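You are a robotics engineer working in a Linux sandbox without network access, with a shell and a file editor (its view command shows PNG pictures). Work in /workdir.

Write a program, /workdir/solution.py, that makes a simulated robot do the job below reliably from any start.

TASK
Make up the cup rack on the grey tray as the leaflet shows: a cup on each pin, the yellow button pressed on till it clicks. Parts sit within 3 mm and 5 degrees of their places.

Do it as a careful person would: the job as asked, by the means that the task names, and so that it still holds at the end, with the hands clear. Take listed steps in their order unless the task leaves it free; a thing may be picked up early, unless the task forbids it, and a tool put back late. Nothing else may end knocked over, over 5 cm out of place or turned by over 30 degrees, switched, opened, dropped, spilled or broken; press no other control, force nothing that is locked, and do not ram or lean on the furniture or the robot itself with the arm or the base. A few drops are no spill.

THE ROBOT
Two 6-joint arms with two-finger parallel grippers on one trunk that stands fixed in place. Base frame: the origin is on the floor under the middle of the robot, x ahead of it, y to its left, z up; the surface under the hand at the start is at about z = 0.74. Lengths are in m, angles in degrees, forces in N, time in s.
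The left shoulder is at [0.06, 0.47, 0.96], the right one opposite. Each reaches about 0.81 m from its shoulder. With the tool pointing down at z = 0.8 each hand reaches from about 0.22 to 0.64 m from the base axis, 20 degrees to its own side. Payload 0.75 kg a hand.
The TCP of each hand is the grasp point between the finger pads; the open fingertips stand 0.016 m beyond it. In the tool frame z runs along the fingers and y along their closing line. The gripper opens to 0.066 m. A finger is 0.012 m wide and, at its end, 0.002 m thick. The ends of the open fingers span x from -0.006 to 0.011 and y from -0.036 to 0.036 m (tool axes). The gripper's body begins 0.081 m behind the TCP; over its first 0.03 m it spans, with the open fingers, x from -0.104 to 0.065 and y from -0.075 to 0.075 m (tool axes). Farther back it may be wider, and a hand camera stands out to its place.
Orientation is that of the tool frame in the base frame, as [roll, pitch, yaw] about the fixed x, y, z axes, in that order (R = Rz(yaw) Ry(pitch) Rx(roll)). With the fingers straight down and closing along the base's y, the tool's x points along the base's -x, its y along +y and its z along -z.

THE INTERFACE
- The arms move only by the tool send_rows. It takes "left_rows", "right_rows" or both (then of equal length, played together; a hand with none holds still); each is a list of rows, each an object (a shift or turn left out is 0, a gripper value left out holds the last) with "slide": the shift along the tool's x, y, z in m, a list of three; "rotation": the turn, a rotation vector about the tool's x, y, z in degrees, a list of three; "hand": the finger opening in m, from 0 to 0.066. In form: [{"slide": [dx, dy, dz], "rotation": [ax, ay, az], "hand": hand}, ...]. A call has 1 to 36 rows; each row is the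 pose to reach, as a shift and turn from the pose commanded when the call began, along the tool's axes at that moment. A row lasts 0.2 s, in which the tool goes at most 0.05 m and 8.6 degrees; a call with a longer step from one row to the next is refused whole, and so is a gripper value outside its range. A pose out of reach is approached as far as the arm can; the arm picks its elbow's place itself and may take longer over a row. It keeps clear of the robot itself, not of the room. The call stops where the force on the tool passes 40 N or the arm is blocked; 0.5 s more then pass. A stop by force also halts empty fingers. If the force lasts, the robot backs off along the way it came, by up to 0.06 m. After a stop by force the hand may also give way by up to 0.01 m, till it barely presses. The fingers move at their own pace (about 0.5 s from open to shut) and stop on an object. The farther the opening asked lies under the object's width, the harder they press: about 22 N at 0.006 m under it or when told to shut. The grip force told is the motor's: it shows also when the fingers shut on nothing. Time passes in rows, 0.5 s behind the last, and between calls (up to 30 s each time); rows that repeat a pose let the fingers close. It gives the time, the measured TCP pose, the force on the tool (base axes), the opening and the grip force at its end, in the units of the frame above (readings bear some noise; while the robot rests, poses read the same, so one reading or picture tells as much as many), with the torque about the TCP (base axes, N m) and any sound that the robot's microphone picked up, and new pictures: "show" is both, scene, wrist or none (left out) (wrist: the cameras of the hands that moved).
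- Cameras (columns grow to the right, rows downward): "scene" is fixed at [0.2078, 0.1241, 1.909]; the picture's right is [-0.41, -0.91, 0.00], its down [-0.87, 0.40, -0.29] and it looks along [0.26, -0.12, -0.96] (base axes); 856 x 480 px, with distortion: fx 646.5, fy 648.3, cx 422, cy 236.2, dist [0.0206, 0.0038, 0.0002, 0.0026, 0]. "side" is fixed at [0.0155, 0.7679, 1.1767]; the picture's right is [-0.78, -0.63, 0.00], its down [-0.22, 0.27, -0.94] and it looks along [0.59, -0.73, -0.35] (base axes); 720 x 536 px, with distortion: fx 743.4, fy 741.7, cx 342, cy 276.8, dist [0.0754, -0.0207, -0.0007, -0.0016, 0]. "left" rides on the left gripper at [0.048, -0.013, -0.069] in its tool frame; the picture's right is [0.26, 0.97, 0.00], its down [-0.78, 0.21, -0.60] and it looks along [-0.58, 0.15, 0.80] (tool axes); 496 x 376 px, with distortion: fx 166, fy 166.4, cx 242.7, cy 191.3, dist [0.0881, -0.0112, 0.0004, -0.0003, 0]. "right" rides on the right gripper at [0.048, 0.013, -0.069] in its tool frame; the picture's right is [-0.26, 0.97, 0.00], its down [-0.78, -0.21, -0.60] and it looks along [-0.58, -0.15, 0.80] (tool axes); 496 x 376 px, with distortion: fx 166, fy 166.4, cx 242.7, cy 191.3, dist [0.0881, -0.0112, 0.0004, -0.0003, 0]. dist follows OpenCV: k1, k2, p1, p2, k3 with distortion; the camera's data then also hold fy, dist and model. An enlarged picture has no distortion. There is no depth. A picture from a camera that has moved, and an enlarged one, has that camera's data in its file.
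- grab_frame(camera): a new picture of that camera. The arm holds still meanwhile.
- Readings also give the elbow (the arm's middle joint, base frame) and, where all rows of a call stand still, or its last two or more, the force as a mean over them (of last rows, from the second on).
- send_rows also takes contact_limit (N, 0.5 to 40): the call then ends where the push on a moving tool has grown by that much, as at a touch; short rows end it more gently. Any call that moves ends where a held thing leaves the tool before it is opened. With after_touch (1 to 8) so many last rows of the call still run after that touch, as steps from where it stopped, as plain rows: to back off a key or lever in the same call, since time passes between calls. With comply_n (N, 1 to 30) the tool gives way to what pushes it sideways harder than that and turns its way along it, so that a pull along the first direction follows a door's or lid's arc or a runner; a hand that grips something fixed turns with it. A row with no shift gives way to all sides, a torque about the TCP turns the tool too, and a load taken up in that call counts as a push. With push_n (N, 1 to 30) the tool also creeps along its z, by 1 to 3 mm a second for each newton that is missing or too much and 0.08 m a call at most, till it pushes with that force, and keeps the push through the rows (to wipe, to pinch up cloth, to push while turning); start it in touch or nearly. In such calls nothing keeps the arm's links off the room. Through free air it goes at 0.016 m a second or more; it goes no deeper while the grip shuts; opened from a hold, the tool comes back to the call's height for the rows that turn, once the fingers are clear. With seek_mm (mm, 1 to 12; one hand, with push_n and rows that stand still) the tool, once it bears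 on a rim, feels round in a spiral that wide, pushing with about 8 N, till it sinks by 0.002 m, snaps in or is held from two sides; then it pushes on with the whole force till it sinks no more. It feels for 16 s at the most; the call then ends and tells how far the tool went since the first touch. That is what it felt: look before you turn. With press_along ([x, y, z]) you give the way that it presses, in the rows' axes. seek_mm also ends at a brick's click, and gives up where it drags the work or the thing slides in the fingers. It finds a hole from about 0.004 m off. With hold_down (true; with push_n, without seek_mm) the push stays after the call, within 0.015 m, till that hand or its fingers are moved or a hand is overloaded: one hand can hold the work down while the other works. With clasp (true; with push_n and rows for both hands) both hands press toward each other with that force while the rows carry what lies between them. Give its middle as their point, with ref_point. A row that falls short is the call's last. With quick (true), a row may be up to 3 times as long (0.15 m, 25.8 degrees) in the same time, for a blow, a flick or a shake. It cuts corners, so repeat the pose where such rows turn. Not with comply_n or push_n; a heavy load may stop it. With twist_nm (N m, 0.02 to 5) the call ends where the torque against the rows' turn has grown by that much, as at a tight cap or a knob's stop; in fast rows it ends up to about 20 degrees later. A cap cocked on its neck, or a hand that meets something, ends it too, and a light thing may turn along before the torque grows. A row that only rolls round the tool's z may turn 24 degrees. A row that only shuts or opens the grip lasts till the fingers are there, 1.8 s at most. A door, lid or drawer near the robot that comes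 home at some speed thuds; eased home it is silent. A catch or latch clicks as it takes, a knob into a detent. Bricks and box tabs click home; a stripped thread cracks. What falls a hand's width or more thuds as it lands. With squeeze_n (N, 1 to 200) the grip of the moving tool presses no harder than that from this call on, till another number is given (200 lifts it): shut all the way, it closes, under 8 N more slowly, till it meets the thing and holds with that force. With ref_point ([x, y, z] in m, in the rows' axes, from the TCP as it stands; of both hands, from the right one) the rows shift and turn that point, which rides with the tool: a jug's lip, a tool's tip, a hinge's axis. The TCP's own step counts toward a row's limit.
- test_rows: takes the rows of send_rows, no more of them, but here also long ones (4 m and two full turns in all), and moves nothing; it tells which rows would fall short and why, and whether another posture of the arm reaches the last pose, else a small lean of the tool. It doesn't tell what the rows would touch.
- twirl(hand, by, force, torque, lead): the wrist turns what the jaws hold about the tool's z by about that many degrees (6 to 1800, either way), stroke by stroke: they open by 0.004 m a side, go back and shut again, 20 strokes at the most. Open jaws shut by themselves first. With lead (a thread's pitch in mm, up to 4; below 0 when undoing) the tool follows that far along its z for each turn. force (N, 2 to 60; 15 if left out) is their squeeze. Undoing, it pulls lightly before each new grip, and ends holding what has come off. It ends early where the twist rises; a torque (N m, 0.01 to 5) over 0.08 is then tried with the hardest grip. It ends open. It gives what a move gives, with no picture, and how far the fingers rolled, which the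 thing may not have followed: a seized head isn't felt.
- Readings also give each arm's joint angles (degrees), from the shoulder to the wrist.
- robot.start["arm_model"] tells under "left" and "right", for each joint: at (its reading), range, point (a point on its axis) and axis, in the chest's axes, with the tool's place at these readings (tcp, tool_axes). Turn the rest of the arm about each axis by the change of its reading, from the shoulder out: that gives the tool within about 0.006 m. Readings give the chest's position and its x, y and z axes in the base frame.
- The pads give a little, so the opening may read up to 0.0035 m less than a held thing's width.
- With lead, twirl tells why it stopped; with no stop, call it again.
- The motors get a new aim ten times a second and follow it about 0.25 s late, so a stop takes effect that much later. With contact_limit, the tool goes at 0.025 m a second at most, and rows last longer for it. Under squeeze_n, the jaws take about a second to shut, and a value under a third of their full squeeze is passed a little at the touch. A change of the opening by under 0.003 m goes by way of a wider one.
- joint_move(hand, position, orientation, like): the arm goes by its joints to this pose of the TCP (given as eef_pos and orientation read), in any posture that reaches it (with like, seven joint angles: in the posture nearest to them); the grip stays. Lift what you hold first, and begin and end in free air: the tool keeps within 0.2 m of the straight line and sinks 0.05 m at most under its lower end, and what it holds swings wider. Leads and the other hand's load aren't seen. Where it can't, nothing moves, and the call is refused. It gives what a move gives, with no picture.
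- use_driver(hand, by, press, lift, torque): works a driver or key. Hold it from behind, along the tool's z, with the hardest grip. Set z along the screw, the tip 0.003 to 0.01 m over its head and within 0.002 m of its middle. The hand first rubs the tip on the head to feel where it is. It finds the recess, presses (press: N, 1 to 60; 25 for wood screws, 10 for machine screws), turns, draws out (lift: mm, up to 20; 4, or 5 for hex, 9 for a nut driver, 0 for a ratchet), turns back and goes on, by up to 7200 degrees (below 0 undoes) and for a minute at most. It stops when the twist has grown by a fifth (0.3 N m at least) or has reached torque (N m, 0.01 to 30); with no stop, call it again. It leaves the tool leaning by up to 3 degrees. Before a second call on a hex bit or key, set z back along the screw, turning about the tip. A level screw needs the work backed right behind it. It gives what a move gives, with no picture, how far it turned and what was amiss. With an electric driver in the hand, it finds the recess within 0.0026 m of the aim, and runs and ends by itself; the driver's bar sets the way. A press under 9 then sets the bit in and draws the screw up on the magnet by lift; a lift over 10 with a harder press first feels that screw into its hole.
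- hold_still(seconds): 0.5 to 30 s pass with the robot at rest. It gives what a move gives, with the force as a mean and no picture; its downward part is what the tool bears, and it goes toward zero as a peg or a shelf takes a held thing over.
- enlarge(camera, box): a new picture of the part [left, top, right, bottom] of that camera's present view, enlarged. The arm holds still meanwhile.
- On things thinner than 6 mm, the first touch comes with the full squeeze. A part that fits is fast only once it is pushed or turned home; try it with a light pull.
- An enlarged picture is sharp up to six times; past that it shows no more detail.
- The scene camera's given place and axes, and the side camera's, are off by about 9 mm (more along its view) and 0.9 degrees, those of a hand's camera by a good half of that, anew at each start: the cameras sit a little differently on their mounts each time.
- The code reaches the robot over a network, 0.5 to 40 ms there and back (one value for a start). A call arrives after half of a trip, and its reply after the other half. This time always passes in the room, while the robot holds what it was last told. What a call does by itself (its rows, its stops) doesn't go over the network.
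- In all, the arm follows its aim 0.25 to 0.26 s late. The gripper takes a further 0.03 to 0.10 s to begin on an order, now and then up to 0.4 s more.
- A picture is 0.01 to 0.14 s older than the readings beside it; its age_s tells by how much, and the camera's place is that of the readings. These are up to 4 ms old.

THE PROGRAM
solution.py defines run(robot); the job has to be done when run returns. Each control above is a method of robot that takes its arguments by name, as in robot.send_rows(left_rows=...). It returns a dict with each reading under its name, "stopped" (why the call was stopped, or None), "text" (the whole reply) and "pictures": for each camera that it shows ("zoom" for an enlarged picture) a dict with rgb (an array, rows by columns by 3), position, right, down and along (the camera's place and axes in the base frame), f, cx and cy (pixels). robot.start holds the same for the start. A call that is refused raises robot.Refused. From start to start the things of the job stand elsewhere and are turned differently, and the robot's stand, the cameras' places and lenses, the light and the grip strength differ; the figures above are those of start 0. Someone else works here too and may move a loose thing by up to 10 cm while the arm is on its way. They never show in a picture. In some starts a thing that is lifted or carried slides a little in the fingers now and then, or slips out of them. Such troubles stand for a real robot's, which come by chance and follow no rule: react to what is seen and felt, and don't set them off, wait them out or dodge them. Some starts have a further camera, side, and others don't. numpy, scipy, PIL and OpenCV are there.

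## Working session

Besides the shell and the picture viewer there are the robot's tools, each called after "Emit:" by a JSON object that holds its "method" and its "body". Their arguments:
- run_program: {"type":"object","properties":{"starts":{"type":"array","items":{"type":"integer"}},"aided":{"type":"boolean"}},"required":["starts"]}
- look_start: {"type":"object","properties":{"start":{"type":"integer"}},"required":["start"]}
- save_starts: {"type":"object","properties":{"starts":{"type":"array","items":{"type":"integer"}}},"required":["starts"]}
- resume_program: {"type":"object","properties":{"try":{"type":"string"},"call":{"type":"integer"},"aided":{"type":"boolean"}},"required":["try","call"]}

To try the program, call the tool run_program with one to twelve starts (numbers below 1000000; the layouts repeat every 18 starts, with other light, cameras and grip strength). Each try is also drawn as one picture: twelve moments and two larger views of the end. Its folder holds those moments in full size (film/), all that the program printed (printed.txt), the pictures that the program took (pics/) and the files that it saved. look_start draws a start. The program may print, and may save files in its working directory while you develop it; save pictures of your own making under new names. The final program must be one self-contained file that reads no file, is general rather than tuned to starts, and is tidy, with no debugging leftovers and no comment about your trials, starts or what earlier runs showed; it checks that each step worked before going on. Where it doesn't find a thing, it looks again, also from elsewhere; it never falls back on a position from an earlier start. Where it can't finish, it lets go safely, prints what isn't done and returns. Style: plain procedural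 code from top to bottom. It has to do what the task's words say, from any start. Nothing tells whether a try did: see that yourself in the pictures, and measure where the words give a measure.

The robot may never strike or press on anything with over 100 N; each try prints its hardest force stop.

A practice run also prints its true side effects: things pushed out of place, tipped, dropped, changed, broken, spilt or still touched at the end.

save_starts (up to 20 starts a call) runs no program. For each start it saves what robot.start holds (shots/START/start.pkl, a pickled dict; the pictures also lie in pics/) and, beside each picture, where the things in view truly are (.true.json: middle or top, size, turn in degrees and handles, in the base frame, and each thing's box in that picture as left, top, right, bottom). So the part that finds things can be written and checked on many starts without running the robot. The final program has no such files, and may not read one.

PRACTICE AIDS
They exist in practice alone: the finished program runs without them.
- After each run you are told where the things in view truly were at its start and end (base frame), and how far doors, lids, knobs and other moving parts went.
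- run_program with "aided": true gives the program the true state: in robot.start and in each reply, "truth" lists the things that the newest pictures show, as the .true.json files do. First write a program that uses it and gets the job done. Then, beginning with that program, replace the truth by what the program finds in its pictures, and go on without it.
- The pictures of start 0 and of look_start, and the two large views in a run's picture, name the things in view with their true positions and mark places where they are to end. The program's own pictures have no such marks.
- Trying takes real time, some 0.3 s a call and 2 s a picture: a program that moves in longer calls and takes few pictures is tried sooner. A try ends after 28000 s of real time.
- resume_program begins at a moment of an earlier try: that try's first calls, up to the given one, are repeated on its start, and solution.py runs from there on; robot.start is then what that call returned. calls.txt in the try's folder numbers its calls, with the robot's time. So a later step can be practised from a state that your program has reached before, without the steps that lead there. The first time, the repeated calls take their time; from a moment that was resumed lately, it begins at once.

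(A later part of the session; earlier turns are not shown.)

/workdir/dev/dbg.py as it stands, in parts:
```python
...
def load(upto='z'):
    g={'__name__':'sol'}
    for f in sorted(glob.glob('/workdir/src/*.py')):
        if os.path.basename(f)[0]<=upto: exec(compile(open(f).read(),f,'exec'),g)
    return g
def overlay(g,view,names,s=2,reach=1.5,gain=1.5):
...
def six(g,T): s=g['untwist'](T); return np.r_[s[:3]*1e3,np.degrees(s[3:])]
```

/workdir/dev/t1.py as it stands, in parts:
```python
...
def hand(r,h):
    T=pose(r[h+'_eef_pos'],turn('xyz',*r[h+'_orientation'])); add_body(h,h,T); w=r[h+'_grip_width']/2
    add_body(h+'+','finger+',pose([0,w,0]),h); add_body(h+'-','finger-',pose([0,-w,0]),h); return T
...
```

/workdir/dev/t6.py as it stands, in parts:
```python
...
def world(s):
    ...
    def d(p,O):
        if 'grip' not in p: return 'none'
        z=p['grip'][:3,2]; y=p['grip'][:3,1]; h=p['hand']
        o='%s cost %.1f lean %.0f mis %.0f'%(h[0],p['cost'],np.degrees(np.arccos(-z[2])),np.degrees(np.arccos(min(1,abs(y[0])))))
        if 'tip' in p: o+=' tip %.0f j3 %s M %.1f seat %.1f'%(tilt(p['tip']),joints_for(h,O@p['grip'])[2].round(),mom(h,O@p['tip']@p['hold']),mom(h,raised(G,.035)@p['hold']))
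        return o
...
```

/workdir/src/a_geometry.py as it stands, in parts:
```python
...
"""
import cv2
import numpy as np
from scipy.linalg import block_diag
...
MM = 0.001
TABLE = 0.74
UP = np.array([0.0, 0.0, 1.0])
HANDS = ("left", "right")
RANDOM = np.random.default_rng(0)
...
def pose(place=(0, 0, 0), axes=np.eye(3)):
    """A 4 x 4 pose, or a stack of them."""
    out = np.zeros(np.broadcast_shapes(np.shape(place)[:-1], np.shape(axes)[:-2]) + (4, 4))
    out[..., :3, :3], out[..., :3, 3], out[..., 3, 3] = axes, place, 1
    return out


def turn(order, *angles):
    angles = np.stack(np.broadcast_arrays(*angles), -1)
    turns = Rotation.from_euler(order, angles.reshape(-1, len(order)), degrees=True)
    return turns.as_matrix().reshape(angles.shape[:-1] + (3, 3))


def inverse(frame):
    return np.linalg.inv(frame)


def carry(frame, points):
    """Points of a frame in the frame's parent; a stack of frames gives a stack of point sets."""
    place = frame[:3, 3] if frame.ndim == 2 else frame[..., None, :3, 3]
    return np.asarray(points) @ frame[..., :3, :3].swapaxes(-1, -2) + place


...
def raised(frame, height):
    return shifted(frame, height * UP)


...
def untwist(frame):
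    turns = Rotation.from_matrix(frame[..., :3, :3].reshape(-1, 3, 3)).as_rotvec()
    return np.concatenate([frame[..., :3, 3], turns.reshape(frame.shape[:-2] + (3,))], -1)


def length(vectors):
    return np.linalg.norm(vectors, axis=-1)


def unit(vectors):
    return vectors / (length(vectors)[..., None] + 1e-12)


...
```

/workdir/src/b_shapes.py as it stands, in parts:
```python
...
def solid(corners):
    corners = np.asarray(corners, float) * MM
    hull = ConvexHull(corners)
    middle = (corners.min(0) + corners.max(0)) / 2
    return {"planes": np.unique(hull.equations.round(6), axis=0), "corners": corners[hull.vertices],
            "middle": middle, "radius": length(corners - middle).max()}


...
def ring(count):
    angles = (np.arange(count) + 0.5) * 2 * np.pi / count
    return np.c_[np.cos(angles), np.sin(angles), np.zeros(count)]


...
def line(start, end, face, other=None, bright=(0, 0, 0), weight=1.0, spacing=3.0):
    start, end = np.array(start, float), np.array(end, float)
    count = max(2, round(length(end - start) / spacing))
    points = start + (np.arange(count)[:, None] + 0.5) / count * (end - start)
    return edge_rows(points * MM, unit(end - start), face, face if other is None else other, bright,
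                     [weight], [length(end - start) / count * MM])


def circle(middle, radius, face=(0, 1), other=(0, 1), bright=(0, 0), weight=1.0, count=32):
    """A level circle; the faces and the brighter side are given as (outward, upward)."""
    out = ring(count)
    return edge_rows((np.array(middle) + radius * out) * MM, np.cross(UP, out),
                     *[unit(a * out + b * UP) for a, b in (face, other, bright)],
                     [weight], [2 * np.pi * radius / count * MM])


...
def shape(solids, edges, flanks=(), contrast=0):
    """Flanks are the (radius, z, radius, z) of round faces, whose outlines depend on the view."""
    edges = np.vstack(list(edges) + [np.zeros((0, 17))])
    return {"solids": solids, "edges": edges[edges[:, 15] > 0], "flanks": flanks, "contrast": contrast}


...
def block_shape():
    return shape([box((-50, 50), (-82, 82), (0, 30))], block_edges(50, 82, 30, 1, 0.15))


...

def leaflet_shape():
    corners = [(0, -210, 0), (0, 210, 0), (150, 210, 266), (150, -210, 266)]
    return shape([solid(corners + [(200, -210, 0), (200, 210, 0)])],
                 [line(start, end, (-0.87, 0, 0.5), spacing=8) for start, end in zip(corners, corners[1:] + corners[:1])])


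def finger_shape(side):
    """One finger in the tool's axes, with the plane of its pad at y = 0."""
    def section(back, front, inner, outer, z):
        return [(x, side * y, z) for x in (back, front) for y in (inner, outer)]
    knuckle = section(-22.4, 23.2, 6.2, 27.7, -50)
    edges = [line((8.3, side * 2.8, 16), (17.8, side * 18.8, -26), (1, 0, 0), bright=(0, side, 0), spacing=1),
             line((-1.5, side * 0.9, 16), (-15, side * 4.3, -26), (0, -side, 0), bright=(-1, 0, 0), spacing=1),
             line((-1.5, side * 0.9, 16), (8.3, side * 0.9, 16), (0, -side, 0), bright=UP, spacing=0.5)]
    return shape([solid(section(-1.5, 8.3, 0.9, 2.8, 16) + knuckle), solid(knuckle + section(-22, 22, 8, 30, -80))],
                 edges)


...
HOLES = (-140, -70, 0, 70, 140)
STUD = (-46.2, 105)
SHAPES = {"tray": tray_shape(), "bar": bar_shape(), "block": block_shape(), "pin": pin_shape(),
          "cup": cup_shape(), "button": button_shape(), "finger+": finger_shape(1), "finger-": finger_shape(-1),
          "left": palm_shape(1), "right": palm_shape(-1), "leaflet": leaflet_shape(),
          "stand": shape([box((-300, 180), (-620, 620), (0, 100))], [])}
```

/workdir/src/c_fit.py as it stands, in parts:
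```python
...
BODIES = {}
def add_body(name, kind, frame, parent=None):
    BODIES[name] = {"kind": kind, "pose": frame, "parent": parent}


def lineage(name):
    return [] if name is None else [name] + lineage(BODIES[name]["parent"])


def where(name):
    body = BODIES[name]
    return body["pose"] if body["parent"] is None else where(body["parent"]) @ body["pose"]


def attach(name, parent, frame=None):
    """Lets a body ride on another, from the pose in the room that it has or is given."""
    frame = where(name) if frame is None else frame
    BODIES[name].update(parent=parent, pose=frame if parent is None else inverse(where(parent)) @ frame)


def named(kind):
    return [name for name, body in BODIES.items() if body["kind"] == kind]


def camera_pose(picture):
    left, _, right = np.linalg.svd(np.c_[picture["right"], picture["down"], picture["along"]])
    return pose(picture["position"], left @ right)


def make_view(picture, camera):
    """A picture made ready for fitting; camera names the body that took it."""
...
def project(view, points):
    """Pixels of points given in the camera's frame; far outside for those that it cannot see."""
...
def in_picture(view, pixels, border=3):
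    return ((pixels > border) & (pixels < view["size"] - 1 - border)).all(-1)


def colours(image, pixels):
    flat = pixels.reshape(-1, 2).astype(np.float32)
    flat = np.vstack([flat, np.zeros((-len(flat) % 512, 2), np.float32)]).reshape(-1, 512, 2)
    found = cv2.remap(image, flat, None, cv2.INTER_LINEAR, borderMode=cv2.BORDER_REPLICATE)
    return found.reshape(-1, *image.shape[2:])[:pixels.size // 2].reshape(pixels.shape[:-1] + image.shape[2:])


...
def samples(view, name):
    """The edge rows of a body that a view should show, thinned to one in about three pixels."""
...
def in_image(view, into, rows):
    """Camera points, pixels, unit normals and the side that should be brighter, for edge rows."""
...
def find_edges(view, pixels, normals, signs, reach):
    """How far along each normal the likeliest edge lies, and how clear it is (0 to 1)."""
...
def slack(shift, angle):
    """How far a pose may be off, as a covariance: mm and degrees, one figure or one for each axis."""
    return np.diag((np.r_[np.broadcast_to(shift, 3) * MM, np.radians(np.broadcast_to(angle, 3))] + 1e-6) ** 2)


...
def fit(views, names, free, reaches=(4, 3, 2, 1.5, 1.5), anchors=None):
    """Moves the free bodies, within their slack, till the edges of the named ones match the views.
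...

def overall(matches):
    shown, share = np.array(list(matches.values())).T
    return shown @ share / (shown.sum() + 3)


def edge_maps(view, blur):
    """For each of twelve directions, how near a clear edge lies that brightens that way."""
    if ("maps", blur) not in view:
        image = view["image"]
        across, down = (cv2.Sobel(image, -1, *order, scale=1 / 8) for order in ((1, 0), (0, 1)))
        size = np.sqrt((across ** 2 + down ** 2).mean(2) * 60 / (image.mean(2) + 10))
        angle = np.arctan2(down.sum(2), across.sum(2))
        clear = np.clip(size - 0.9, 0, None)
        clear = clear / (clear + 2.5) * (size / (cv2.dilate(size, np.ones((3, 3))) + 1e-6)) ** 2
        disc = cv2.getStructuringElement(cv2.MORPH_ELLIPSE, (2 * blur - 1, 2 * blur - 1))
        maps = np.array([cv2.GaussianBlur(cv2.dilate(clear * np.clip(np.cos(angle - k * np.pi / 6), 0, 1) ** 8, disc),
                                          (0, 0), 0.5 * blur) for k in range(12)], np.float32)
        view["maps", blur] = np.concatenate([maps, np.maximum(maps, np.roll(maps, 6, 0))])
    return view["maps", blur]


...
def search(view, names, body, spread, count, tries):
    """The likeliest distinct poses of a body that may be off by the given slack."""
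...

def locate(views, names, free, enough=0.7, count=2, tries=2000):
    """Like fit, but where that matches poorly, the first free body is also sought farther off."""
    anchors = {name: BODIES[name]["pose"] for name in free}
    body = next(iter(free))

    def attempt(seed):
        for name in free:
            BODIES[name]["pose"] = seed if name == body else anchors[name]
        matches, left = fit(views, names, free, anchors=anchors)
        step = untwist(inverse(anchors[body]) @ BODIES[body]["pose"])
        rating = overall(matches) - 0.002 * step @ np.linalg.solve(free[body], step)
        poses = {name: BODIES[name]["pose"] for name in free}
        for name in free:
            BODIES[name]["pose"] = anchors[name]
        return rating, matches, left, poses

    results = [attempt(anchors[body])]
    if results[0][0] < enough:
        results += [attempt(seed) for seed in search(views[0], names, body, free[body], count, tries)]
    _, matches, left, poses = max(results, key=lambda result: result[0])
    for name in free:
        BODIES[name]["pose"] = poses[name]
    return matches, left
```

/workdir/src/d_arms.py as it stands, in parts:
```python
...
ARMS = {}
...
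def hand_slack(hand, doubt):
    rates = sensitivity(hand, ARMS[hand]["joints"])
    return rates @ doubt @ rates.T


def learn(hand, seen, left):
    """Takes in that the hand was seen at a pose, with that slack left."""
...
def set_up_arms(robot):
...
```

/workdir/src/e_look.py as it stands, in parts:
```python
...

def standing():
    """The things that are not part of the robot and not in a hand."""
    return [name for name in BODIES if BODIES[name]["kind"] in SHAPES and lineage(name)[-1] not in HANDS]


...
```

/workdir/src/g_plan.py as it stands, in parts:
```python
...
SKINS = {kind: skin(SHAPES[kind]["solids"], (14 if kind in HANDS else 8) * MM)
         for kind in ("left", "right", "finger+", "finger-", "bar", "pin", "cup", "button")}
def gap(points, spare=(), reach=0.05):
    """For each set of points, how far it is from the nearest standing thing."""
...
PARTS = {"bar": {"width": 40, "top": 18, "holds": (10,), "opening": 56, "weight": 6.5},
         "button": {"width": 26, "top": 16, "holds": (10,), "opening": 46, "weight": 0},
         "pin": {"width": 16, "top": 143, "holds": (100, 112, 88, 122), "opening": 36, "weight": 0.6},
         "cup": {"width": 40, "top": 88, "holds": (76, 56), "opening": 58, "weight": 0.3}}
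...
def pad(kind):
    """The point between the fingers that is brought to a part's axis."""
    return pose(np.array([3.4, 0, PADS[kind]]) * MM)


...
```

View /workdir/dev/a.png

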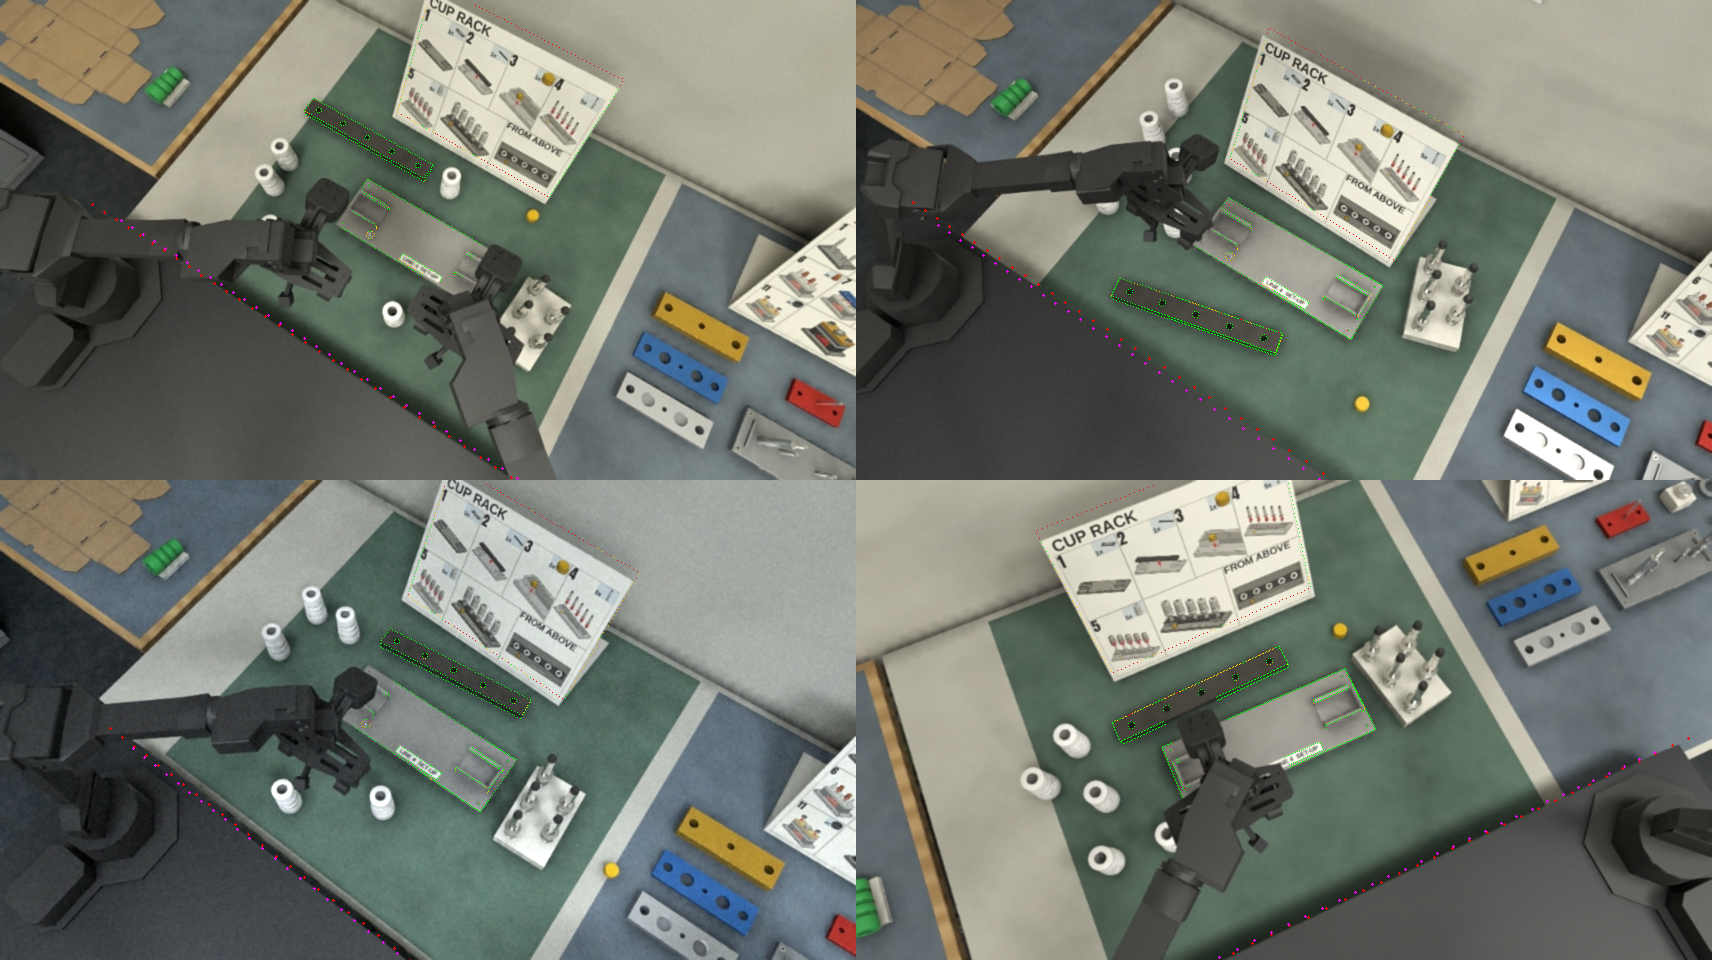

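```bash
cd /workdir && python3 - <<'EOF'
p='src/c_fit.py'; s=open(p).read()
old=s[s.index('def overall('):s.index('def edge_maps(')]
s=s.replace(old,'''def overall(matches):
    shown, share = np.reshape(list(matches.values()), (-1, 2)).T
    return np.sqrt(shown) @ share / (np.sqrt(shown).sum() + 0.2)


''')
s=s[:s.index('def locate(')]+'''def locate(views, names, free, enough=0.7, count=2, tries=2000, stray=None):
    """Like fit, but where that matches poorly, the first free body and a stray one are sought farther off."""
    anchors = {name: BODIES[name]["pose"] for name in free}
    first = next(iter(free))
    strays = [name for name in names if stray in lineage(name)]

    def put(poses):
        for name, frame in poses.items():
            BODIES[name]["pose"] = frame

    def attempt(poses):
        put(poses)
        matches, left = fit(views, names, free, anchors=anchors)
        steps = {name: untwist(inverse(anchors[name]) @ BODIES[name]["pose"]) for name in (first, stray) if name in free}
        cost = sum(0.002 * step @ np.linalg.solve(free[name], step) for name, step in steps.items())
        return {"rating": overall(matches) - cost, "matches": matches, "left": left,
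                "poses": {name: BODIES[name]["pose"] for name in free}}

    def seek(body, shown, poses):
        put(poses)
        return [attempt({**poses, body: seed}) for seed in search(views[0], shown, body, free[body], count, tries)]

    results = [attempt(anchors)]
    if results[0]["rating"] < enough:
        results += seek(first, names, anchors)
    if strays and overall({name: max(results, key=itemgetter("rating"))["matches"][name] for name in strays}) < 0.7:
        results.sort(key=lambda result: -overall({n: m for n, m in result["matches"].items() if n not in strays}))
        results += seek(stray, strays, {**results[0]["poses"], stray: anchors[stray]})
    best = max(results, key=itemgetter("rating"))
    put(best["poses"])
    return best["matches"], best["left"]


'''
s=s.replace('''def named(kind):''','''def with_riders(name):
    return [other for other in BODIES if name in lineage(other)]


def named(kind):''')
open(p,'w').write(s)
p='src/a_geometry.py'; s=open(p).read()
s=s.replace('import cv2\n','from operator import itemgetter\n\nimport cv2\n'); open(p,'w').write(s)
p='src/b_shapes.py'; s=open(p).read()
old=s[s.index('def leaflet_shape'):s.index('def finger_shape')]
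s=s.replace(old,'''def leaflet_shape():
    corners = np.array([(0, -210, 1), (0, 210, 1), (148, 210, 258), (148, -210, 258)])
    face = np.array([-0.87, 0, 0.5])
    edges = [line(start, end, face, bright=np.cross(unit(end - start), face), weight=0.3 if start[0] + end[0] > 200 else 1,
                  spacing=8) for start, end in zip(corners, np.roll(corners, -1, 0))]
    return shape([solid([*corners, (170, -210, 0), (170, 210, 0)])], edges)


''').replace('STUD = (-46.2, 105)\n','STUD = (-46.2, 105)\nSOCKETS = ((30, -60), (30, 0), (30, 60), (-30, -30), (-30, 30))\n')
open(p,'w').write(s)
EOF
cd dev && cat > t14.py <<'EOF'
from t6 import *
for s,c in ((8,(.816,.024,-1)),(4,(.706,-.012,-3)),(17,(.865,.175,-3)),(0,(.809,.021,1)),(6,(.838,.039,4))):
    world(s); st=pickle.load(open(f'/workdir/shots/{s}/start.pkl','rb'))
    p=st['pictures']['scene']; add_body('scene',None,camera_pose(p)); v=make_view(p,'scene')
    m=locate([v],['tray','bar']+named('cup')+['button'],{'scene':slack((9,9,12),.9)},.8,4,10000)[0]
    BODIES['leaflet']['pose']=P=pose((c[0],c[1],.74),turn('z',c[2]))@pose((-.087,0,0))
    m=locate([v],['leaflet'],{'leaflet':slack((8,8,0),(0,3,2))},.9)[0]; print(s,m,six(g,inverse(P)@where('leaflet')))
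    B=where('block'); print('  pins',[(carry(inverse(B),where(n)[:3,3])*1e3).round(1).tolist() for n in named('pin')])
    m=locate([v],['block'],{'block':slack((8,8,0),(0,0,2))},.9)[0]; print('  block',m,six(g,inverse(B)@where('block')))
EOF
python3 t14.py
```

```text
8 {'leaflet': (np.float64(162.3565333155076), np.float64(0.8458011937365294))} [-8.51 -0.12 -0.   -0.   -1.19 -0.21]
  pins [[29.5, 60.2, 13.0], [29.8, 0.0, 13.0], [30.0, -60.2, 13.0], [-30.0, 29.9, 13.0], [-29.8, -30.3, 13.0]]
  block {'block': (np.float64(44.55382023583863), np.float64(0.643785996544962))} [-0.21 -0.06  0.    0.    0.    2.43]
4 {'leaflet': (np.float64(174.0592385653971), np.float64(0.7955332950758414))} [-7.64  0.03  0.    0.   -1.63 -0.18]
  pins [[29.7, 59.8, 13.0], [30.4, 0.3, 13.0], [29.8, -59.8, 13.0], [-29.8, 30.1, 13.0], [-30.4, -30.1, 13.0]]
  block {'block': (np.float64(75.19074763231781), np.float64(0.7896062031334519))} [ 3.47 -0.47  0.   -0.    0.    0.31]
17 {'leaflet': (np.float64(171.14271130929023), np.float64(0.7881121116018305))} [-7.51  0.29  0.    0.   -1.44 -0.28]
  pins [[30.4, 60.0, 13.0], [30.3, -0.0, 13.0], [29.1, -60.0, 13.0], [-30.3, 30.2, 13.0], [-30.4, -29.9, 13.0]]
  block {'block': (np.float64(89.75904287230415), np.float64(0.6799062802543883))} [-2.15  0.17  0.   -0.   -0.   -0.42]
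0 {'leaflet': (np.float64(176.34725159447376), np.float64(0.8902063003827422))} [-8.24  1.03  0.    0.   -1.51 -0.34]
  pins [[30.1, 60.0, 13.0], [29.6, 0.0, 13.0], [29.1, -60.0, 13.0], [-29.6, 30.9, 13.0], [-30.1, -29.2, 13.0]]
  block {'block': (np.float64(84.47241229396036), np.float64(0.65151116480638))} [ 2.35  2.5   0.   -0.    0.   -0.18]
6 {'leaflet': (np.float64(161.26520775190843), np.float64(0.9238393034634859))} [-7.82 -1.27  0.   -0.   -1.07  0.19]
  pins [[30.0, 59.9, 13.0], [29.8, 0.0, 13.0], [29.7, -59.9, 13.0], [-29.8, 30.6, 13.0], [-30.0, -29.4, 13.0]]
  block {'block': (np.float64(42.47691349709042), np.float64(0.8546363498130561))} [ 2.41 -0.09 -0.   -0.    0.   -0.16]
```

```bash
cd /workdir && python3 - <<'EOF'
import json,glob
for s in (1,3,8):
    for f in glob.glob(f'shots/{s}/pics/*scene.true.json'):
        for t in json.load(open(f))['things']:
            if t['name']=='pin block': print(t)
EOF
cd dev && cat > t15.py <<'EOF'
from t6 import *
R=[]
for s in range(18):
    world(s); st=pickle.load(open(f'/workdir/shots/{s}/start.pkl','rb'))
    p=st['pictures']['scene']; add_body('scene',None,camera_pose(p)); v=make_view(p,'scene')
    m=locate([v],['tray','bar']+named('cup')+['button']+named('pin'),{'scene':slack((9,9,12),.9)},.8,4,10000)[0]
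    rows=samples(v,'block'); rows=rows[(rows[:,2]>.029)]
    into=inverse(where('scene'))@where('block'); _,px,nr,sg=in_image(v,into,rows); off,cl=find_edges(v,px,nr,sg,3)
    out=rows[:,9:12]; d=((project(v,carry(into,rows[:,:3]+out*1e-3))-px)*nr).sum(1); eye=carry(inverse(where('block')),where('scene')[:3,3])
    o=[]
    for n in ((1,0),(-1,0),(0,1),(0,-1)):
        k=(out[:,:2]@n>.9)&(cl>.5)
        o.append('%5.1f(%s)'%(np.median(off[k]/d[k]),'f' if eye[:2]@n>.08 else 'b') if k.sum()>5 else '   --   ')
    print(s,'%.2f'%overall(m),*o)
EOF
python3 t15.py
```

```text
{'name': 'pin block', 'centre': [0.467, -0.465, 0.755], 'size': [0.104, 0.164, 0.03], 'yaw': -64.0, 'tilt': 0, 'foot_top_z': [0.74, 0.77], 'box': [437, 112, 505, 170]}
{'name': 'pin block', 'centre': [0.515, -0.366, 0.755], 'size': [0.104, 0.164, 0.03], 'yaw': -99.0, 'tilt': 0, 'foot_top_z': [0.74, 0.77], 'box': [502, 125, 571, 192]}
{'name': 'pin block', 'centre': [0.452, -0.274, 0.755], 'size': [0.104, 0.164, 0.03], 'yaw': -95.0, 'tilt': 0, 'foot_top_z': [0.74, 0.77], 'box': [500, 277, 572, 371]}
0 0.79   2.8(f)   1.8(b)   3.2(f)  -0.2(b)
1 0.81   3.6(f)   1.2(b)   0.9(f)    --   
2 0.78   3.1(f)   2.0(b)   0.9(f)  -0.1(b)
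3 0.83    --      1.6(b)    --     -0.1(b)
4 0.77   3.4(f)   2.3(b)  -0.0(f)   1.1(b)
5 0.80   3.8(f)   1.3(b)   1.9(f)  -1.1(b)
6 0.80   2.5(f)   1.9(b)    --      0.2(b)
7 0.77   3.6(f)   1.7(b)   0.7(f)   0.3(b)
8 0.82   3.3(f)   2.6(b)    --     -0.2(b)
9 0.79   2.3(b)   3.3(f)   1.7(f)  -0.3(b)
10 0.81   2.7(f)   2.3(b)   0.2(f)   0.3(b)
11 0.78   3.5(f)   2.1(b)   0.4(b)   2.1(f)
12 0.76   2.9(f)   2.3(b)   0.9(b)   1.4(f)
13 0.80   2.8(f)   2.6(b)   2.3(f)   0.6(b)
14 0.80   3.0(f)   1.4(b)  -0.0(b)   2.1(f)
15 0.81   5.2(f)    --      2.4(f)  -0.6(b)
16 0.79   3.0(f)   2.0(b)   0.8(b)   0.3(b)
17 0.85   2.9(b)   2.2(b)   0.4(f)   0.2(b)
```

```bash
cd /workdir && sed -i 's/box((-50, 50), (-82, 82), (0, 30))\], block_edges(50, 82, 30, 1, 0.15)/box((-52, 52), (-82, 82), (0, 30))], block_edges(52, 82, 30, 1, 0.6)/; s/(148, 210, 258), (148, -210, 258)/(142, 210, 262), (142, -210, 262)/' src/b_shapes.py && python3 - <<'EOF'
p='src/e_look.py'; s=open(p).read()
s=s[:s.index('def standing():')]+'''def lost(name):
    return where(name)[2, 3] < 0


def standing():
    """The things whose place is known, that are not part of the robot and not in a hand."""
    return [name for name in BODIES if BODIES[name]["kind"] in SHAPES and lineage(name)[-1] not in HANDS and not lost(name)]


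def in_sight(view):
    """The parts that a view should show well enough to go by, each with the slack that it has."""
    slacks = {}
    for name in standing():
        if name not in ("leaflet", "stand") and samples(view, name)[:, 15].sum() > 6:
            give = 0.3 if BODIES[name]["parent"] else 0.8 if name == "tray" else 1.5
            slacks[name] = slack((give, give, 0), (0, 0, 0.3 * give))
    return slacks


def sight(hand, views, stray=None, spread=None):
    """Finds the hand's true pose among the things around it; a stray one may be off by `spread`.

    Gives how well each thing matched, or nothing where the hand wasn't found.
    """
    arm, slacks = ARMS[hand], in_sight(views[0])
    if sum(samples(views[0], name)[:, 15].sum() for name in slacks) < 70:
        return {}
    before = {name: BODIES[name]["pose"] for name in [hand, *slacks]}
    if stray in slacks:
        slacks[stray] = spread
    for doubt in (arm["doubt"], arm["doubt"] + arm["first doubt"]):
        free = {hand: hand_slack(hand, doubt) + slack(0.3, 0.08), **slacks}
        wide = np.trace(free[hand][:3, :3]) > (9 * MM) ** 2
        matches, left = locate(views, list(slacks), free, *((0.85, 4, 16000) if wide else (0.7, 2, 3000)), stray)
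        worst = min(matches, key=lambda name: matches[name][1] - 0.3 * (name == stray))
        rest = {name: match for name, match in matches.items() if name != worst}
        if overall(matches) > 0.6 or overall(rest) > 0.68 and sum(shown for shown, _ in rest.values()) > 60:
            arm["doubt"] = doubt
            learn(hand, where(hand), left + slack(0.2, 0.05))
            if matches[worst][1] < 0.45:
                BODIES[worst]["pose"] = before[worst]
            return matches
        for name in before:
            BODIES[name]["pose"] = before[name]
    return {}


'''
open(p,'w').write(s)
EOF
cat > src/i_survey.py <<'EOF'
# ---------------------------------------------------------------- finding things on the table
# A thing whose place isn't known is kept far under the floor.

NOWHERE = pose((0, 0, -9))
CELL = 2.5 * MM
GRID = np.stack(np.meshgrid(np.arange(0.18, 0.84, CELL), np.arange(-0.8, 0.8, CELL), TABLE, indexing="xy"), -1)[:, :, 0]


def set_up_things(robot):
    add_body("scene camera", None, camera_pose(robot.start["pictures"]["scene"]))
    add_body("stand", "stand", pose(TABLE * UP))
    for name in ("tray", "leaflet", "bar", "block", "button"):
        add_body(name, name, NOWHERE)
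    for number, socket in enumerate(SOCKETS, 1):
        add_body(f"pin {number}", "pin", pose(np.r_[socket, 13] * MM), "block")
        add_body(f"cup {number}", "cup", NOWHERE)


def from_above(view, height):
    """A view as it would look from straight above, for what lies at one height over the table."""
    if ("above", height) not in view:
        pixels = project(view, carry(inverse(where(view["camera"])), GRID + height * UP))
        view["above", height] = {"image": colours(view["image"], pixels), "valid": in_picture(view, pixels)}
    return view["above", height]


def yellowness(rgb):
    return (rgb[..., :2].min(-1) - rgb[..., 2]) / (rgb.sum(-1) + 20)


def scan(view, kind, count):
    """The likeliest poses for a kind of thing that stands on the table, by its level top edges."""
    rows = SHAPES[kind]["edges"]
    rows = rows[(np.abs(rows[:, 5]) < 0.01) & (np.maximum(rows[:, 8], rows[:, 11]) > 0.9)]
    rows = rows[RANDOM.choice(len(rows), 80, p=rows[:, 15] / rows[:, 15].sum())]
    heights = np.round(rows[:, 2] / (8 * MM)) * 8 * MM
    border, maps = 80, {}
    for height in set(heights):
        flat = from_above(view, height)
        maps[height] = np.pad(edge_maps(flat, 1 + (kind not in ("cup", "button"))) * flat["valid"],
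                              ((0, 0), (border, border), (border, border)))
    normals = np.cross(UP, rows[:, 3:6])
    signs = np.sign((normals * rows[:, 12:15]).sum(1).round(6))
    angles = np.arctan2(normals[:, 1], normals[:, 0]) + np.pi * (signs < 0)
    best, yaws = np.zeros(GRID.shape[:2], np.float32), np.zeros(GRID.shape[:2])
    for yaw in (0,) if kind in ("cup", "button") else range(-90, 90, 2):
        layers = np.round((angles + np.radians(yaw)) * 6 / np.pi).astype(int) % 12 + 12 * (signs == 0)
        cells = np.round(rows[:, :3] @ turn("z", yaw).T / CELL).astype(int) + border
        score = np.zeros_like(best)
        for height, layer, (x, y, _) in zip(heights, layers, cells):
            score += maps[height][layer, y:y + len(best), x:x + best.shape[1]]
        best, yaws = np.maximum(best, score), np.where(score > best, yaw, yaws)
    if kind == "button":
        yellow = yellowness(from_above(view, heights[0])["image"])
        around = np.zeros((21, 21), np.uint8)
        cv2.circle(around, (10, 10), 10, 1)
        best *= cv2.erode(yellow, np.ones((5, 5))) > np.maximum(1.5 * cv2.dilate(yellow, around), 0.15)
    peaks = np.argwhere((best > 0) & (best == cv2.dilate(best, np.ones((11, 11)))))
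    peaks = sorted(map(tuple, peaks), key=lambda peak: -best[peak])[:count]
    return [pose(GRID[peak], turn("z", yaws[peak])) for peak in peaks]


def is_pale(view, name):
    """Whether a cup's top is as white as it should be."""
    pixels = project(view, carry(inverse(where(view["camera"])) @ where(name), (15 * ring(12) + 88 * UP) * MM))
    rgb = np.median(colours(view["image"], pixels), 0)
    return rgb.min() > 0.55 * rgb.max()


def find(view, name, frames):
    """Tries a lost thing at each of some poses, and leaves it where it matches the view best, if well enough."""
    kind, names = BODIES[name]["kind"], with_riders(name)
    needed = 0.25 * SHAPES[kind]["edges"][:, 15].sum() * (kind in ("tray", "bar", "block"))
    best, best_frame = 0.6, NOWHERE
    for frame in frames:
        attach(name, None, frame)
        if kind in PARTS and gap(carry(frame, SKINS[kind])[None] + 3 * MM * UP, names)[0] < -6 * MM:
            continue
        matches = fit([view], names, {name: slack((4, 4, 0), (0, 0, 2))})[0]
        if overall(matches) > best and matches[name][0] > max(0.4 * needed, 8) and (kind != "cup" or is_pale(view, name)):
            best, best_frame = overall(matches), where(name)
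    attach(name, None, best_frame)


def find_lost(view):
    """Seeks every lost thing that has nothing to ride on."""
    for kind in ("tray", "leaflet", "block", "bar", "button", "cup"):
        names = [name for name in named(kind) if lost(name) and not BODIES[name]["parent"]]
        if names and kind != "leaflet":
            frames = scan(view, kind, 16 if kind == "cup" else 5)
            if kind in ("tray", "block"):
                frames += [frame @ pose(axes=turn("z", 180)) for frame in frames]
            for name in names:
                find(view, name, frames)
        elif names and not lost("tray"):
            attach("leaflet", None, where("tray") @ pose((0.19, 0, 0)))
            find(view, "leaflet", search(view, names, "leaflet", slack((45, 90, 0), (0, 0, 4)), 4, 30000))
EOF
cd dev && cat > t16.py <<'EOF'
from dbg import *
import json,time,types
g=load('i'); globals().update({k:v for k,v in g.items() if k!='__name__'})
import t6
I=[]
for s in map(int,sys.argv[1:]) if sys.argv[1:] else range(18):
    t6.world(s); T={n:t6.where(n) for n in t6.standing()}
    st=pickle.load(open(f'/workdir/shots/{s}/start.pkl','rb')); BODIES.clear(); ARMS.clear(); R=types.SimpleNamespace(start=st); set_up_arms(R); set_up_things(R); t=time.time()
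    v=make_view(st['pictures']['scene'],'scene camera'); find_lost(v); t=time.time()-t
    names=[n for n in standing() if n!='stand']; m=fit([v],names,{},(1.5,))[0]
    def errs():
        A=[];B=[];N=[]
        for n in names:
            if n=='leaflet': continue
            P=np.array([p[:2,3] for k,p in T.items() if k[:3]==n[:3]]); A.append(where(n)[:2,3]); B.append(P[length(P-A[-1]).argmin()]); N.append(n)
        A=np.array(A)@[1,1j]; B=np.array(B)@[1,1j]; r=((B-B.mean())*np.conj(A-A.mean())).sum(); r/=abs(r); e=abs((A-A.mean())*r-(B-B.mean()))*1e3
        return 'shift %.0f rot %.1f rms %.1f max %.1f %s'%(abs(A.mean()-B.mean())*1e3,np.degrees(np.angle(r)),np.sqrt((e**2).mean()),e.max(),N[e.argmax()])
    o=errs()
    print(s,'%.0fs'%t,'lost',[n for n in BODIES if lost(n)],o,' '.join('%s:%d/%.2f'%(n[:3],*m[n]) for n in names if n[:3]!='pin'),'pins',np.array([m[n][1] for n in names if n[:3]=='pin']).round(1))
    I.append(overlay(g,v,names,1))
if len(I)<=4: I+=[I[0]*0]*(4-len(I)); cv2.imwrite('a.png',np.vstack([np.hstack(I[:2]),np.hstack(I[2:])]))
EOF
python3 t16.py
```

```text
0 3s lost [] shift 35 rot 1.3 rms 142.3 max 512.3 bar tra:159/0.75 lea:177/0.67 bar:182/0.69 blo:105/0.68 but:21/0.68 cup:40/0.94 cup:40/0.94 cup:40/0.94 cup:40/0.94 cup:40/0.94 pins [0.6 0.7 0.7 0.7 0.7]
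1 3s lost [] shift 30 rot 0.4 rms 1.5 max 1.9 pin 3 tra:101/0.79 lea:140/0.82 bar:114/0.95 blo:61/0.85 but:15/0.76 cup:28/0.91 cup:32/0.92 cup:29/0.91 cup:30/0.91 cup:29/0.91 pins [0.7 0.7 0.6 0.6 0.6]
2 3s lost [] shift 13 rot 1.8 rms 122.7 max 440.5 bar tra:187/0.69 lea:140/0.79 bar:169/0.69 blo:91/0.80 but:19/0.81 cup:37/0.92 cup:37/0.92 cup:37/0.92 cup:37/0.92 cup:37/0.92 pins [0.7 0.9 0.8 0.7 0.7]
3 3s lost ['block', 'pin 1', 'pin 2', 'pin 3', 'pin 4', 'pin 5'] shift 11 rot 0.2 rms 3.5 max 8.0 button tra:118/0.75 lea:155/0.80 bar:167/0.72 but:20/0.67 cup:38/0.94 cup:38/0.94 cup:38/0.94 cup:38/0.94 cup:38/0.94 pins []
4 3s lost [] shift 24 rot -0.0 rms 3.1 max 4.1 cup 3 tra:195/0.78 lea:165/0.65 bar:173/0.80 blo:99/0.73 but:21/0.76 cup:32/0.93 cup:31/0.94 cup:31/0.94 cup:31/0.94 cup:31/0.94 pins [0.8 0.8 0.7 0.8 0.7]
5 3s lost ['block', 'button', 'pin 1', 'pin 2', 'pin 3', 'pin 4', 'pin 5'] shift 14 rot 0.0 rms 2.4 max 3.9 bar tra:101/0.78 lea:140/0.66 bar:128/0.86 cup:31/0.89 cup:35/0.89 cup:31/0.89 cup:31/0.89 cup:31/0.89 pins []
6 3s lost ['block', 'pin 1', 'pin 2', 'pin 3', 'pin 4', 'pin 5'] shift 30 rot 0.2 rms 2.1 max 3.5 button tra:157/0.85 lea:162/0.76 bar:171/0.79 but:20/0.77 cup:44/0.95 cup:44/0.95 cup:44/0.95 cup:44/0.95 cup:44/0.95 pins []
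7 3s lost [] shift 16 rot -0.2 rms 1.5 max 1.8 block tra:213/0.66 lea:142/0.77 bar:158/0.84 blo:95/0.75 but:18/0.79 cup:34/0.88 cup:33/0.87 cup:33/0.87 cup:33/0.87 cup:33/0.87 pins [0.7 0.8 0.8 0.7 0.7]
8 3s lost [] shift 22 rot -0.2 rms 1.2 max 3.0 tray tra:116/0.81 lea:161/0.80 bar:139/0.88 blo:57/0.75 but:17/0.78 cup:33/0.94 cup:33/0.94 cup:33/0.94 cup:33/0.94 cup:33/0.94 pins [0.7 0.6 0.  0.8 0.7]
9 3s lost [] shift 26 rot -0.5 rms 1.1 max 2.4 cup 2 tra:219/0.80 lea:182/0.86 bar:155/0.73 blo:108/0.61 but:23/0.78 cup:37/0.89 cup:19/0.90 cup:37/0.89 cup:37/0.89 cup:37/0.89 pins [0.7 0.7 0.6 0.8 0.7]
10 3s lost [] shift 3 rot -0.1 rms 0.5 max 1.1 bar tra:118/0.76 lea:120/0.96 bar:111/0.94 blo:81/0.79 but:18/0.75 cup:34/0.93 cup:36/0.93 cup:37/0.93 cup:34/0.93 cup:34/0.93 pins [0.7 0.8 0.8 0.7 0.7]
11 3s lost [] shift 26 rot -0.2 rms 2.6 max 3.0 cup 2 tra:186/0.72 lea:139/0.81 bar:139/0.78 blo:86/0.77 but:16/0.80 cup:30/0.83 cup:30/0.83 cup:30/0.83 cup:30/0.83 cup:30/0.83 pins [0.7 0.7 0.7 0.7 0.8]
12 3s lost [] shift 15 rot -0.7 rms 1.3 max 3.3 button tra:256/0.70 lea:111/0.98 bar:201/0.76 blo:117/0.79 but:23/0.67 cup:39/0.88 cup:39/0.89 cup:39/0.89 cup:39/0.89 cup:39/0.89 pins [0.6 0.6 0.6 0.7 0.7]
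13 3s lost [] shift 24 rot -0.8 rms 1.4 max 1.9 pin 3 tra:105/0.79 lea:147/0.86 bar:107/0.91 blo:70/0.77 but:15/0.72 cup:30/0.95 cup:30/0.95 cup:30/0.95 cup:30/0.95 cup:30/0.95 pins [0.6 0.6 0.7 0.7 0.4]
14 3s lost [] shift 15 rot -1.1 rms 3.9 max 4.6 cup 3 tra:177/0.61 lea:151/0.74 bar:136/0.76 blo:78/0.71 but:16/0.80 cup:29/0.93 cup:29/0.93 cup:29/0.93 cup:29/0.93 cup:29/0.93 pins [0.7 0.7 0.7 0.7 0.7]
15 3s lost [] shift 12 rot 0.0 rms 7.0 max 8.8 cup 4 tra:104/0.70 lea:131/0.69 bar:108/0.84 blo:60/0.59 but:14/0.82 cup:27/0.84 cup:31/0.85 cup:27/0.84 cup:27/0.84 cup:27/0.84 pins [0.7 0.8 0.7 0.8 0. ]
16 3s lost [] shift 13 rot -0.7 rms 1.1 max 1.6 bar tra:225/0.69 lea:138/0.89 bar:169/0.83 blo:104/0.77 but:19/0.71 cup:34/0.93 cup:33/0.93 cup:33/0.93 cup:33/0.93 cup:33/0.93 pins [0.8 0.7 0.8 0.7 0.8]
17 3s lost [] shift 25 rot 0.4 rms 1.9 max 3.2 button tra:174/0.75 lea:170/0.64 bar:156/0.90 blo:98/0.84 but:22/0.84 cup:34/0.93 cup:32/0.93 cup:32/0.93 cup:32/0.93 cup:32/0.93 pins [0.8 0.8 0.7 0.8 0.8]
```

```bash
cd /workdir && python3 - <<'EOF'
p='src/i_survey.py'; s=open(p).read()
old=s[s.index('def find(view'):s.index('def find_lost')]
s=s.replace(old,'''def find(view, name, frames):
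    """Tries a lost thing at each of some poses, and leaves it where it matches the view best, if well enough."""
    kind, names = BODIES[name]["kind"], with_riders(name)
    camera = BODIES[view["camera"]]["pose"]
    planar = {name: slack((4, 4, 0), (0, 0, 2))}
    best, best_frame = 0.6, NOWHERE
    for frame in frames:
        attach(name, None, frame)
        if gap(raised(frame, 0.01)[None, None, :3, 3], names)[0] < 0.008:
            continue
        shown = fit([view], names, planar)[0][name][0]
        frame = where(name)
        share = overall(fit([view], names, {**planar, view["camera"]: slack((0, 0, 12), 0)}, (2, 1.5, 1.5))[0])
        BODIES[view["camera"]]["pose"] = camera
        if share > best and shown > (8 if kind in ("cup", "button") else 40) and (kind != "cup" or is_pale(view, name)):
            best, best_frame = share, frame
    attach(name, None, best_frame)


''')
open(p,'w').write(s)
p='dev/t16.py'; s=open(p).read()
s=s.replace("    o=errs()\n","""    o=errs()
    free={'scene camera':slack((9,9,12),.9),**{n:slack((4,4,0),(0,0,2)) for n in names if not BODIES[n]['parent']}}; m=fit([v],names,free,(3,2,2,1.5,1.5,1.5))[0]; o+=' -> '+errs()
""").replace("'%s:%d/%.2f'%(n[:3],*m[n])","'%s%.2f'%(n[:1],m[n][1])").replace(",'pins',np.array([m[n][1] for n in names if n[:3]=='pin']).round(1)","").replace("[n for n in BODIES if lost(n)]","[n for n in BODIES if lost(n) and n[:3]!='pin']")
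open(p,'w').write(s)
EOF
cd dev; python3 t16.py; python3 t16.py 0 2 5 14 >/dev/null
```

```text
0 3s lost [] shift 35 rot 1.9 rms 142.0 max 511.0 bar -> shift 34 rot 1.8 rms 141.0 max 507.7 bar t0.87 l0.88 b0.70 b0.76 b0.71 c0.91 c0.92 c0.90 c0.90 c0.85
1 3s lost [] shift 30 rot 0.3 rms 2.0 max 3.5 cup 5 -> shift 30 rot 0.2 rms 1.7 max 3.0 cup 4 t0.79 l0.84 b0.95 b0.87 b0.77 c0.93 c0.93 c0.92 c0.89 c0.89
2 3s lost ['cup 5'] shift 17 rot 3.0 rms 126.2 max 434.5 bar -> shift 16 rot 3.0 rms 125.3 max 431.5 bar t0.78 l0.96 b0.69 b0.88 b0.80 c0.88 c0.88 c0.86 c0.73
3 3s lost ['block'] shift 12 rot 0.0 rms 4.4 max 8.8 button -> shift 12 rot 0.0 rms 2.9 max 5.8 button t0.78 l0.95 b0.76 b0.69 c0.95 c0.93 c0.92 c0.85 c0.70
4 3s lost ['cup 3', 'cup 4', 'cup 5'] shift 23 rot -0.0 rms 2.2 max 5.3 cup 1 -> shift 24 rot -0.1 rms 0.5 max 1.1 bar t0.86 l0.80 b0.80 b0.80 b0.77 c0.89 c0.87
5 3s lost ['block', 'button'] shift 14 rot 0.0 rms 3.2 max 4.5 bar -> shift 14 rot -0.0 rms 1.6 max 2.4 bar t0.82 l0.84 b0.90 c0.93 c0.91 c0.91 c0.91 c0.80
6 3s lost ['block', 'cup 4', 'cup 5'] shift 29 rot 0.2 rms 1.8 max 2.7 cup 1 -> shift 29 rot 0.2 rms 0.6 max 0.9 cup 1 t0.87 l0.85 b0.80 b0.77 c0.94 c0.93 c0.93
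7 3s lost [] shift 17 rot -0.3 rms 1.9 max 3.0 cup 3 -> shift 17 rot -0.3 rms 0.5 max 1.1 cup 3 t0.71 l0.91 b0.85 b0.85 b0.75 c0.88 c0.84 c0.83 c0.84 c0.83
8 3s lost [] shift 16 rot 1.6 rms 19.9 max 66.9 cup 5 -> shift 16 rot 1.6 rms 19.8 max 66.6 cup 5 t0.81 l0.85 b0.88 b0.79 b0.77 c0.95 c0.92 c0.89 c0.83 c0.00
9 3s lost ['cup 4', 'cup 5'] shift 26 rot -0.6 rms 1.2 max 2.0 cup 2 -> shift 26 rot -0.5 rms 1.4 max 3.1 cup 2 t0.84 l0.85 b0.73 b0.74 b0.78 c0.90 c0.91 c0.88
10 3s lost [] shift 3 rot -0.1 rms 0.6 max 1.1 bar -> shift 3 rot -0.1 rms 0.7 max 1.3 cup 4 t0.76 l0.98 b0.94 b0.79 b0.75 c0.93 c0.92 c0.93 c0.92 c0.85
11 4s lost [] shift 25 rot -0.2 rms 2.9 max 4.7 cup 2 -> shift 25 rot -0.2 rms 1.9 max 3.1 cup 2 t0.72 l0.84 b0.79 b0.75 b0.84 c0.84 c0.83 c0.83 c0.82 c0.67
12 3s lost [] shift 15 rot -0.7 rms 1.4 max 3.4 button -> shift 14 rot -0.6 rms 1.3 max 2.6 button t0.70 l0.99 b0.78 b0.78 b0.67 c0.90 c0.89 c0.88 c0.87 c0.82
13 3s lost [] shift 23 rot -0.9 rms 1.6 max 2.9 cup 4 -> shift 23 rot -0.8 rms 1.4 max 2.5 cup 4 t0.79 l0.86 b0.91 b0.78 b0.72 c0.96 c0.95 c0.90 c0.87 c0.87
14 3s lost [] shift 14 rot -0.9 rms 4.5 max 7.7 cup 2 -> shift 14 rot -0.9 rms 2.2 max 4.0 cup 2 t0.70 l0.77 b0.79 b0.76 b0.81 c0.93 c0.92 c0.91 c0.90 c0.87
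15 3s lost ['cup 5'] shift 12 rot 0.0 rms 7.6 max 14.4 cup 4 -> shift 13 rot 0.0 rms 4.9 max 9.8 cup 4 t0.74 l0.79 b0.89 b0.63 b0.83 c0.87 c0.88 c0.83 c0.77
16 3s lost [] shift 14 rot -0.7 rms 1.2 max 1.8 cup 4 -> shift 14 rot -0.7 rms 0.5 max 1.1 bar t0.71 l0.90 b0.84 b0.81 b0.70 c0.92 c0.90 c0.89 c0.87 c0.86
17 4s lost [] shift 24 rot 0.4 rms 1.8 max 3.0 button -> shift 24 rot 0.4 rms 0.9 max 2.0 cup 4 t0.85 l0.84 b0.92 b0.96 b0.86 c0.93 c0.94 c0.93 c0.92 c0.88
```

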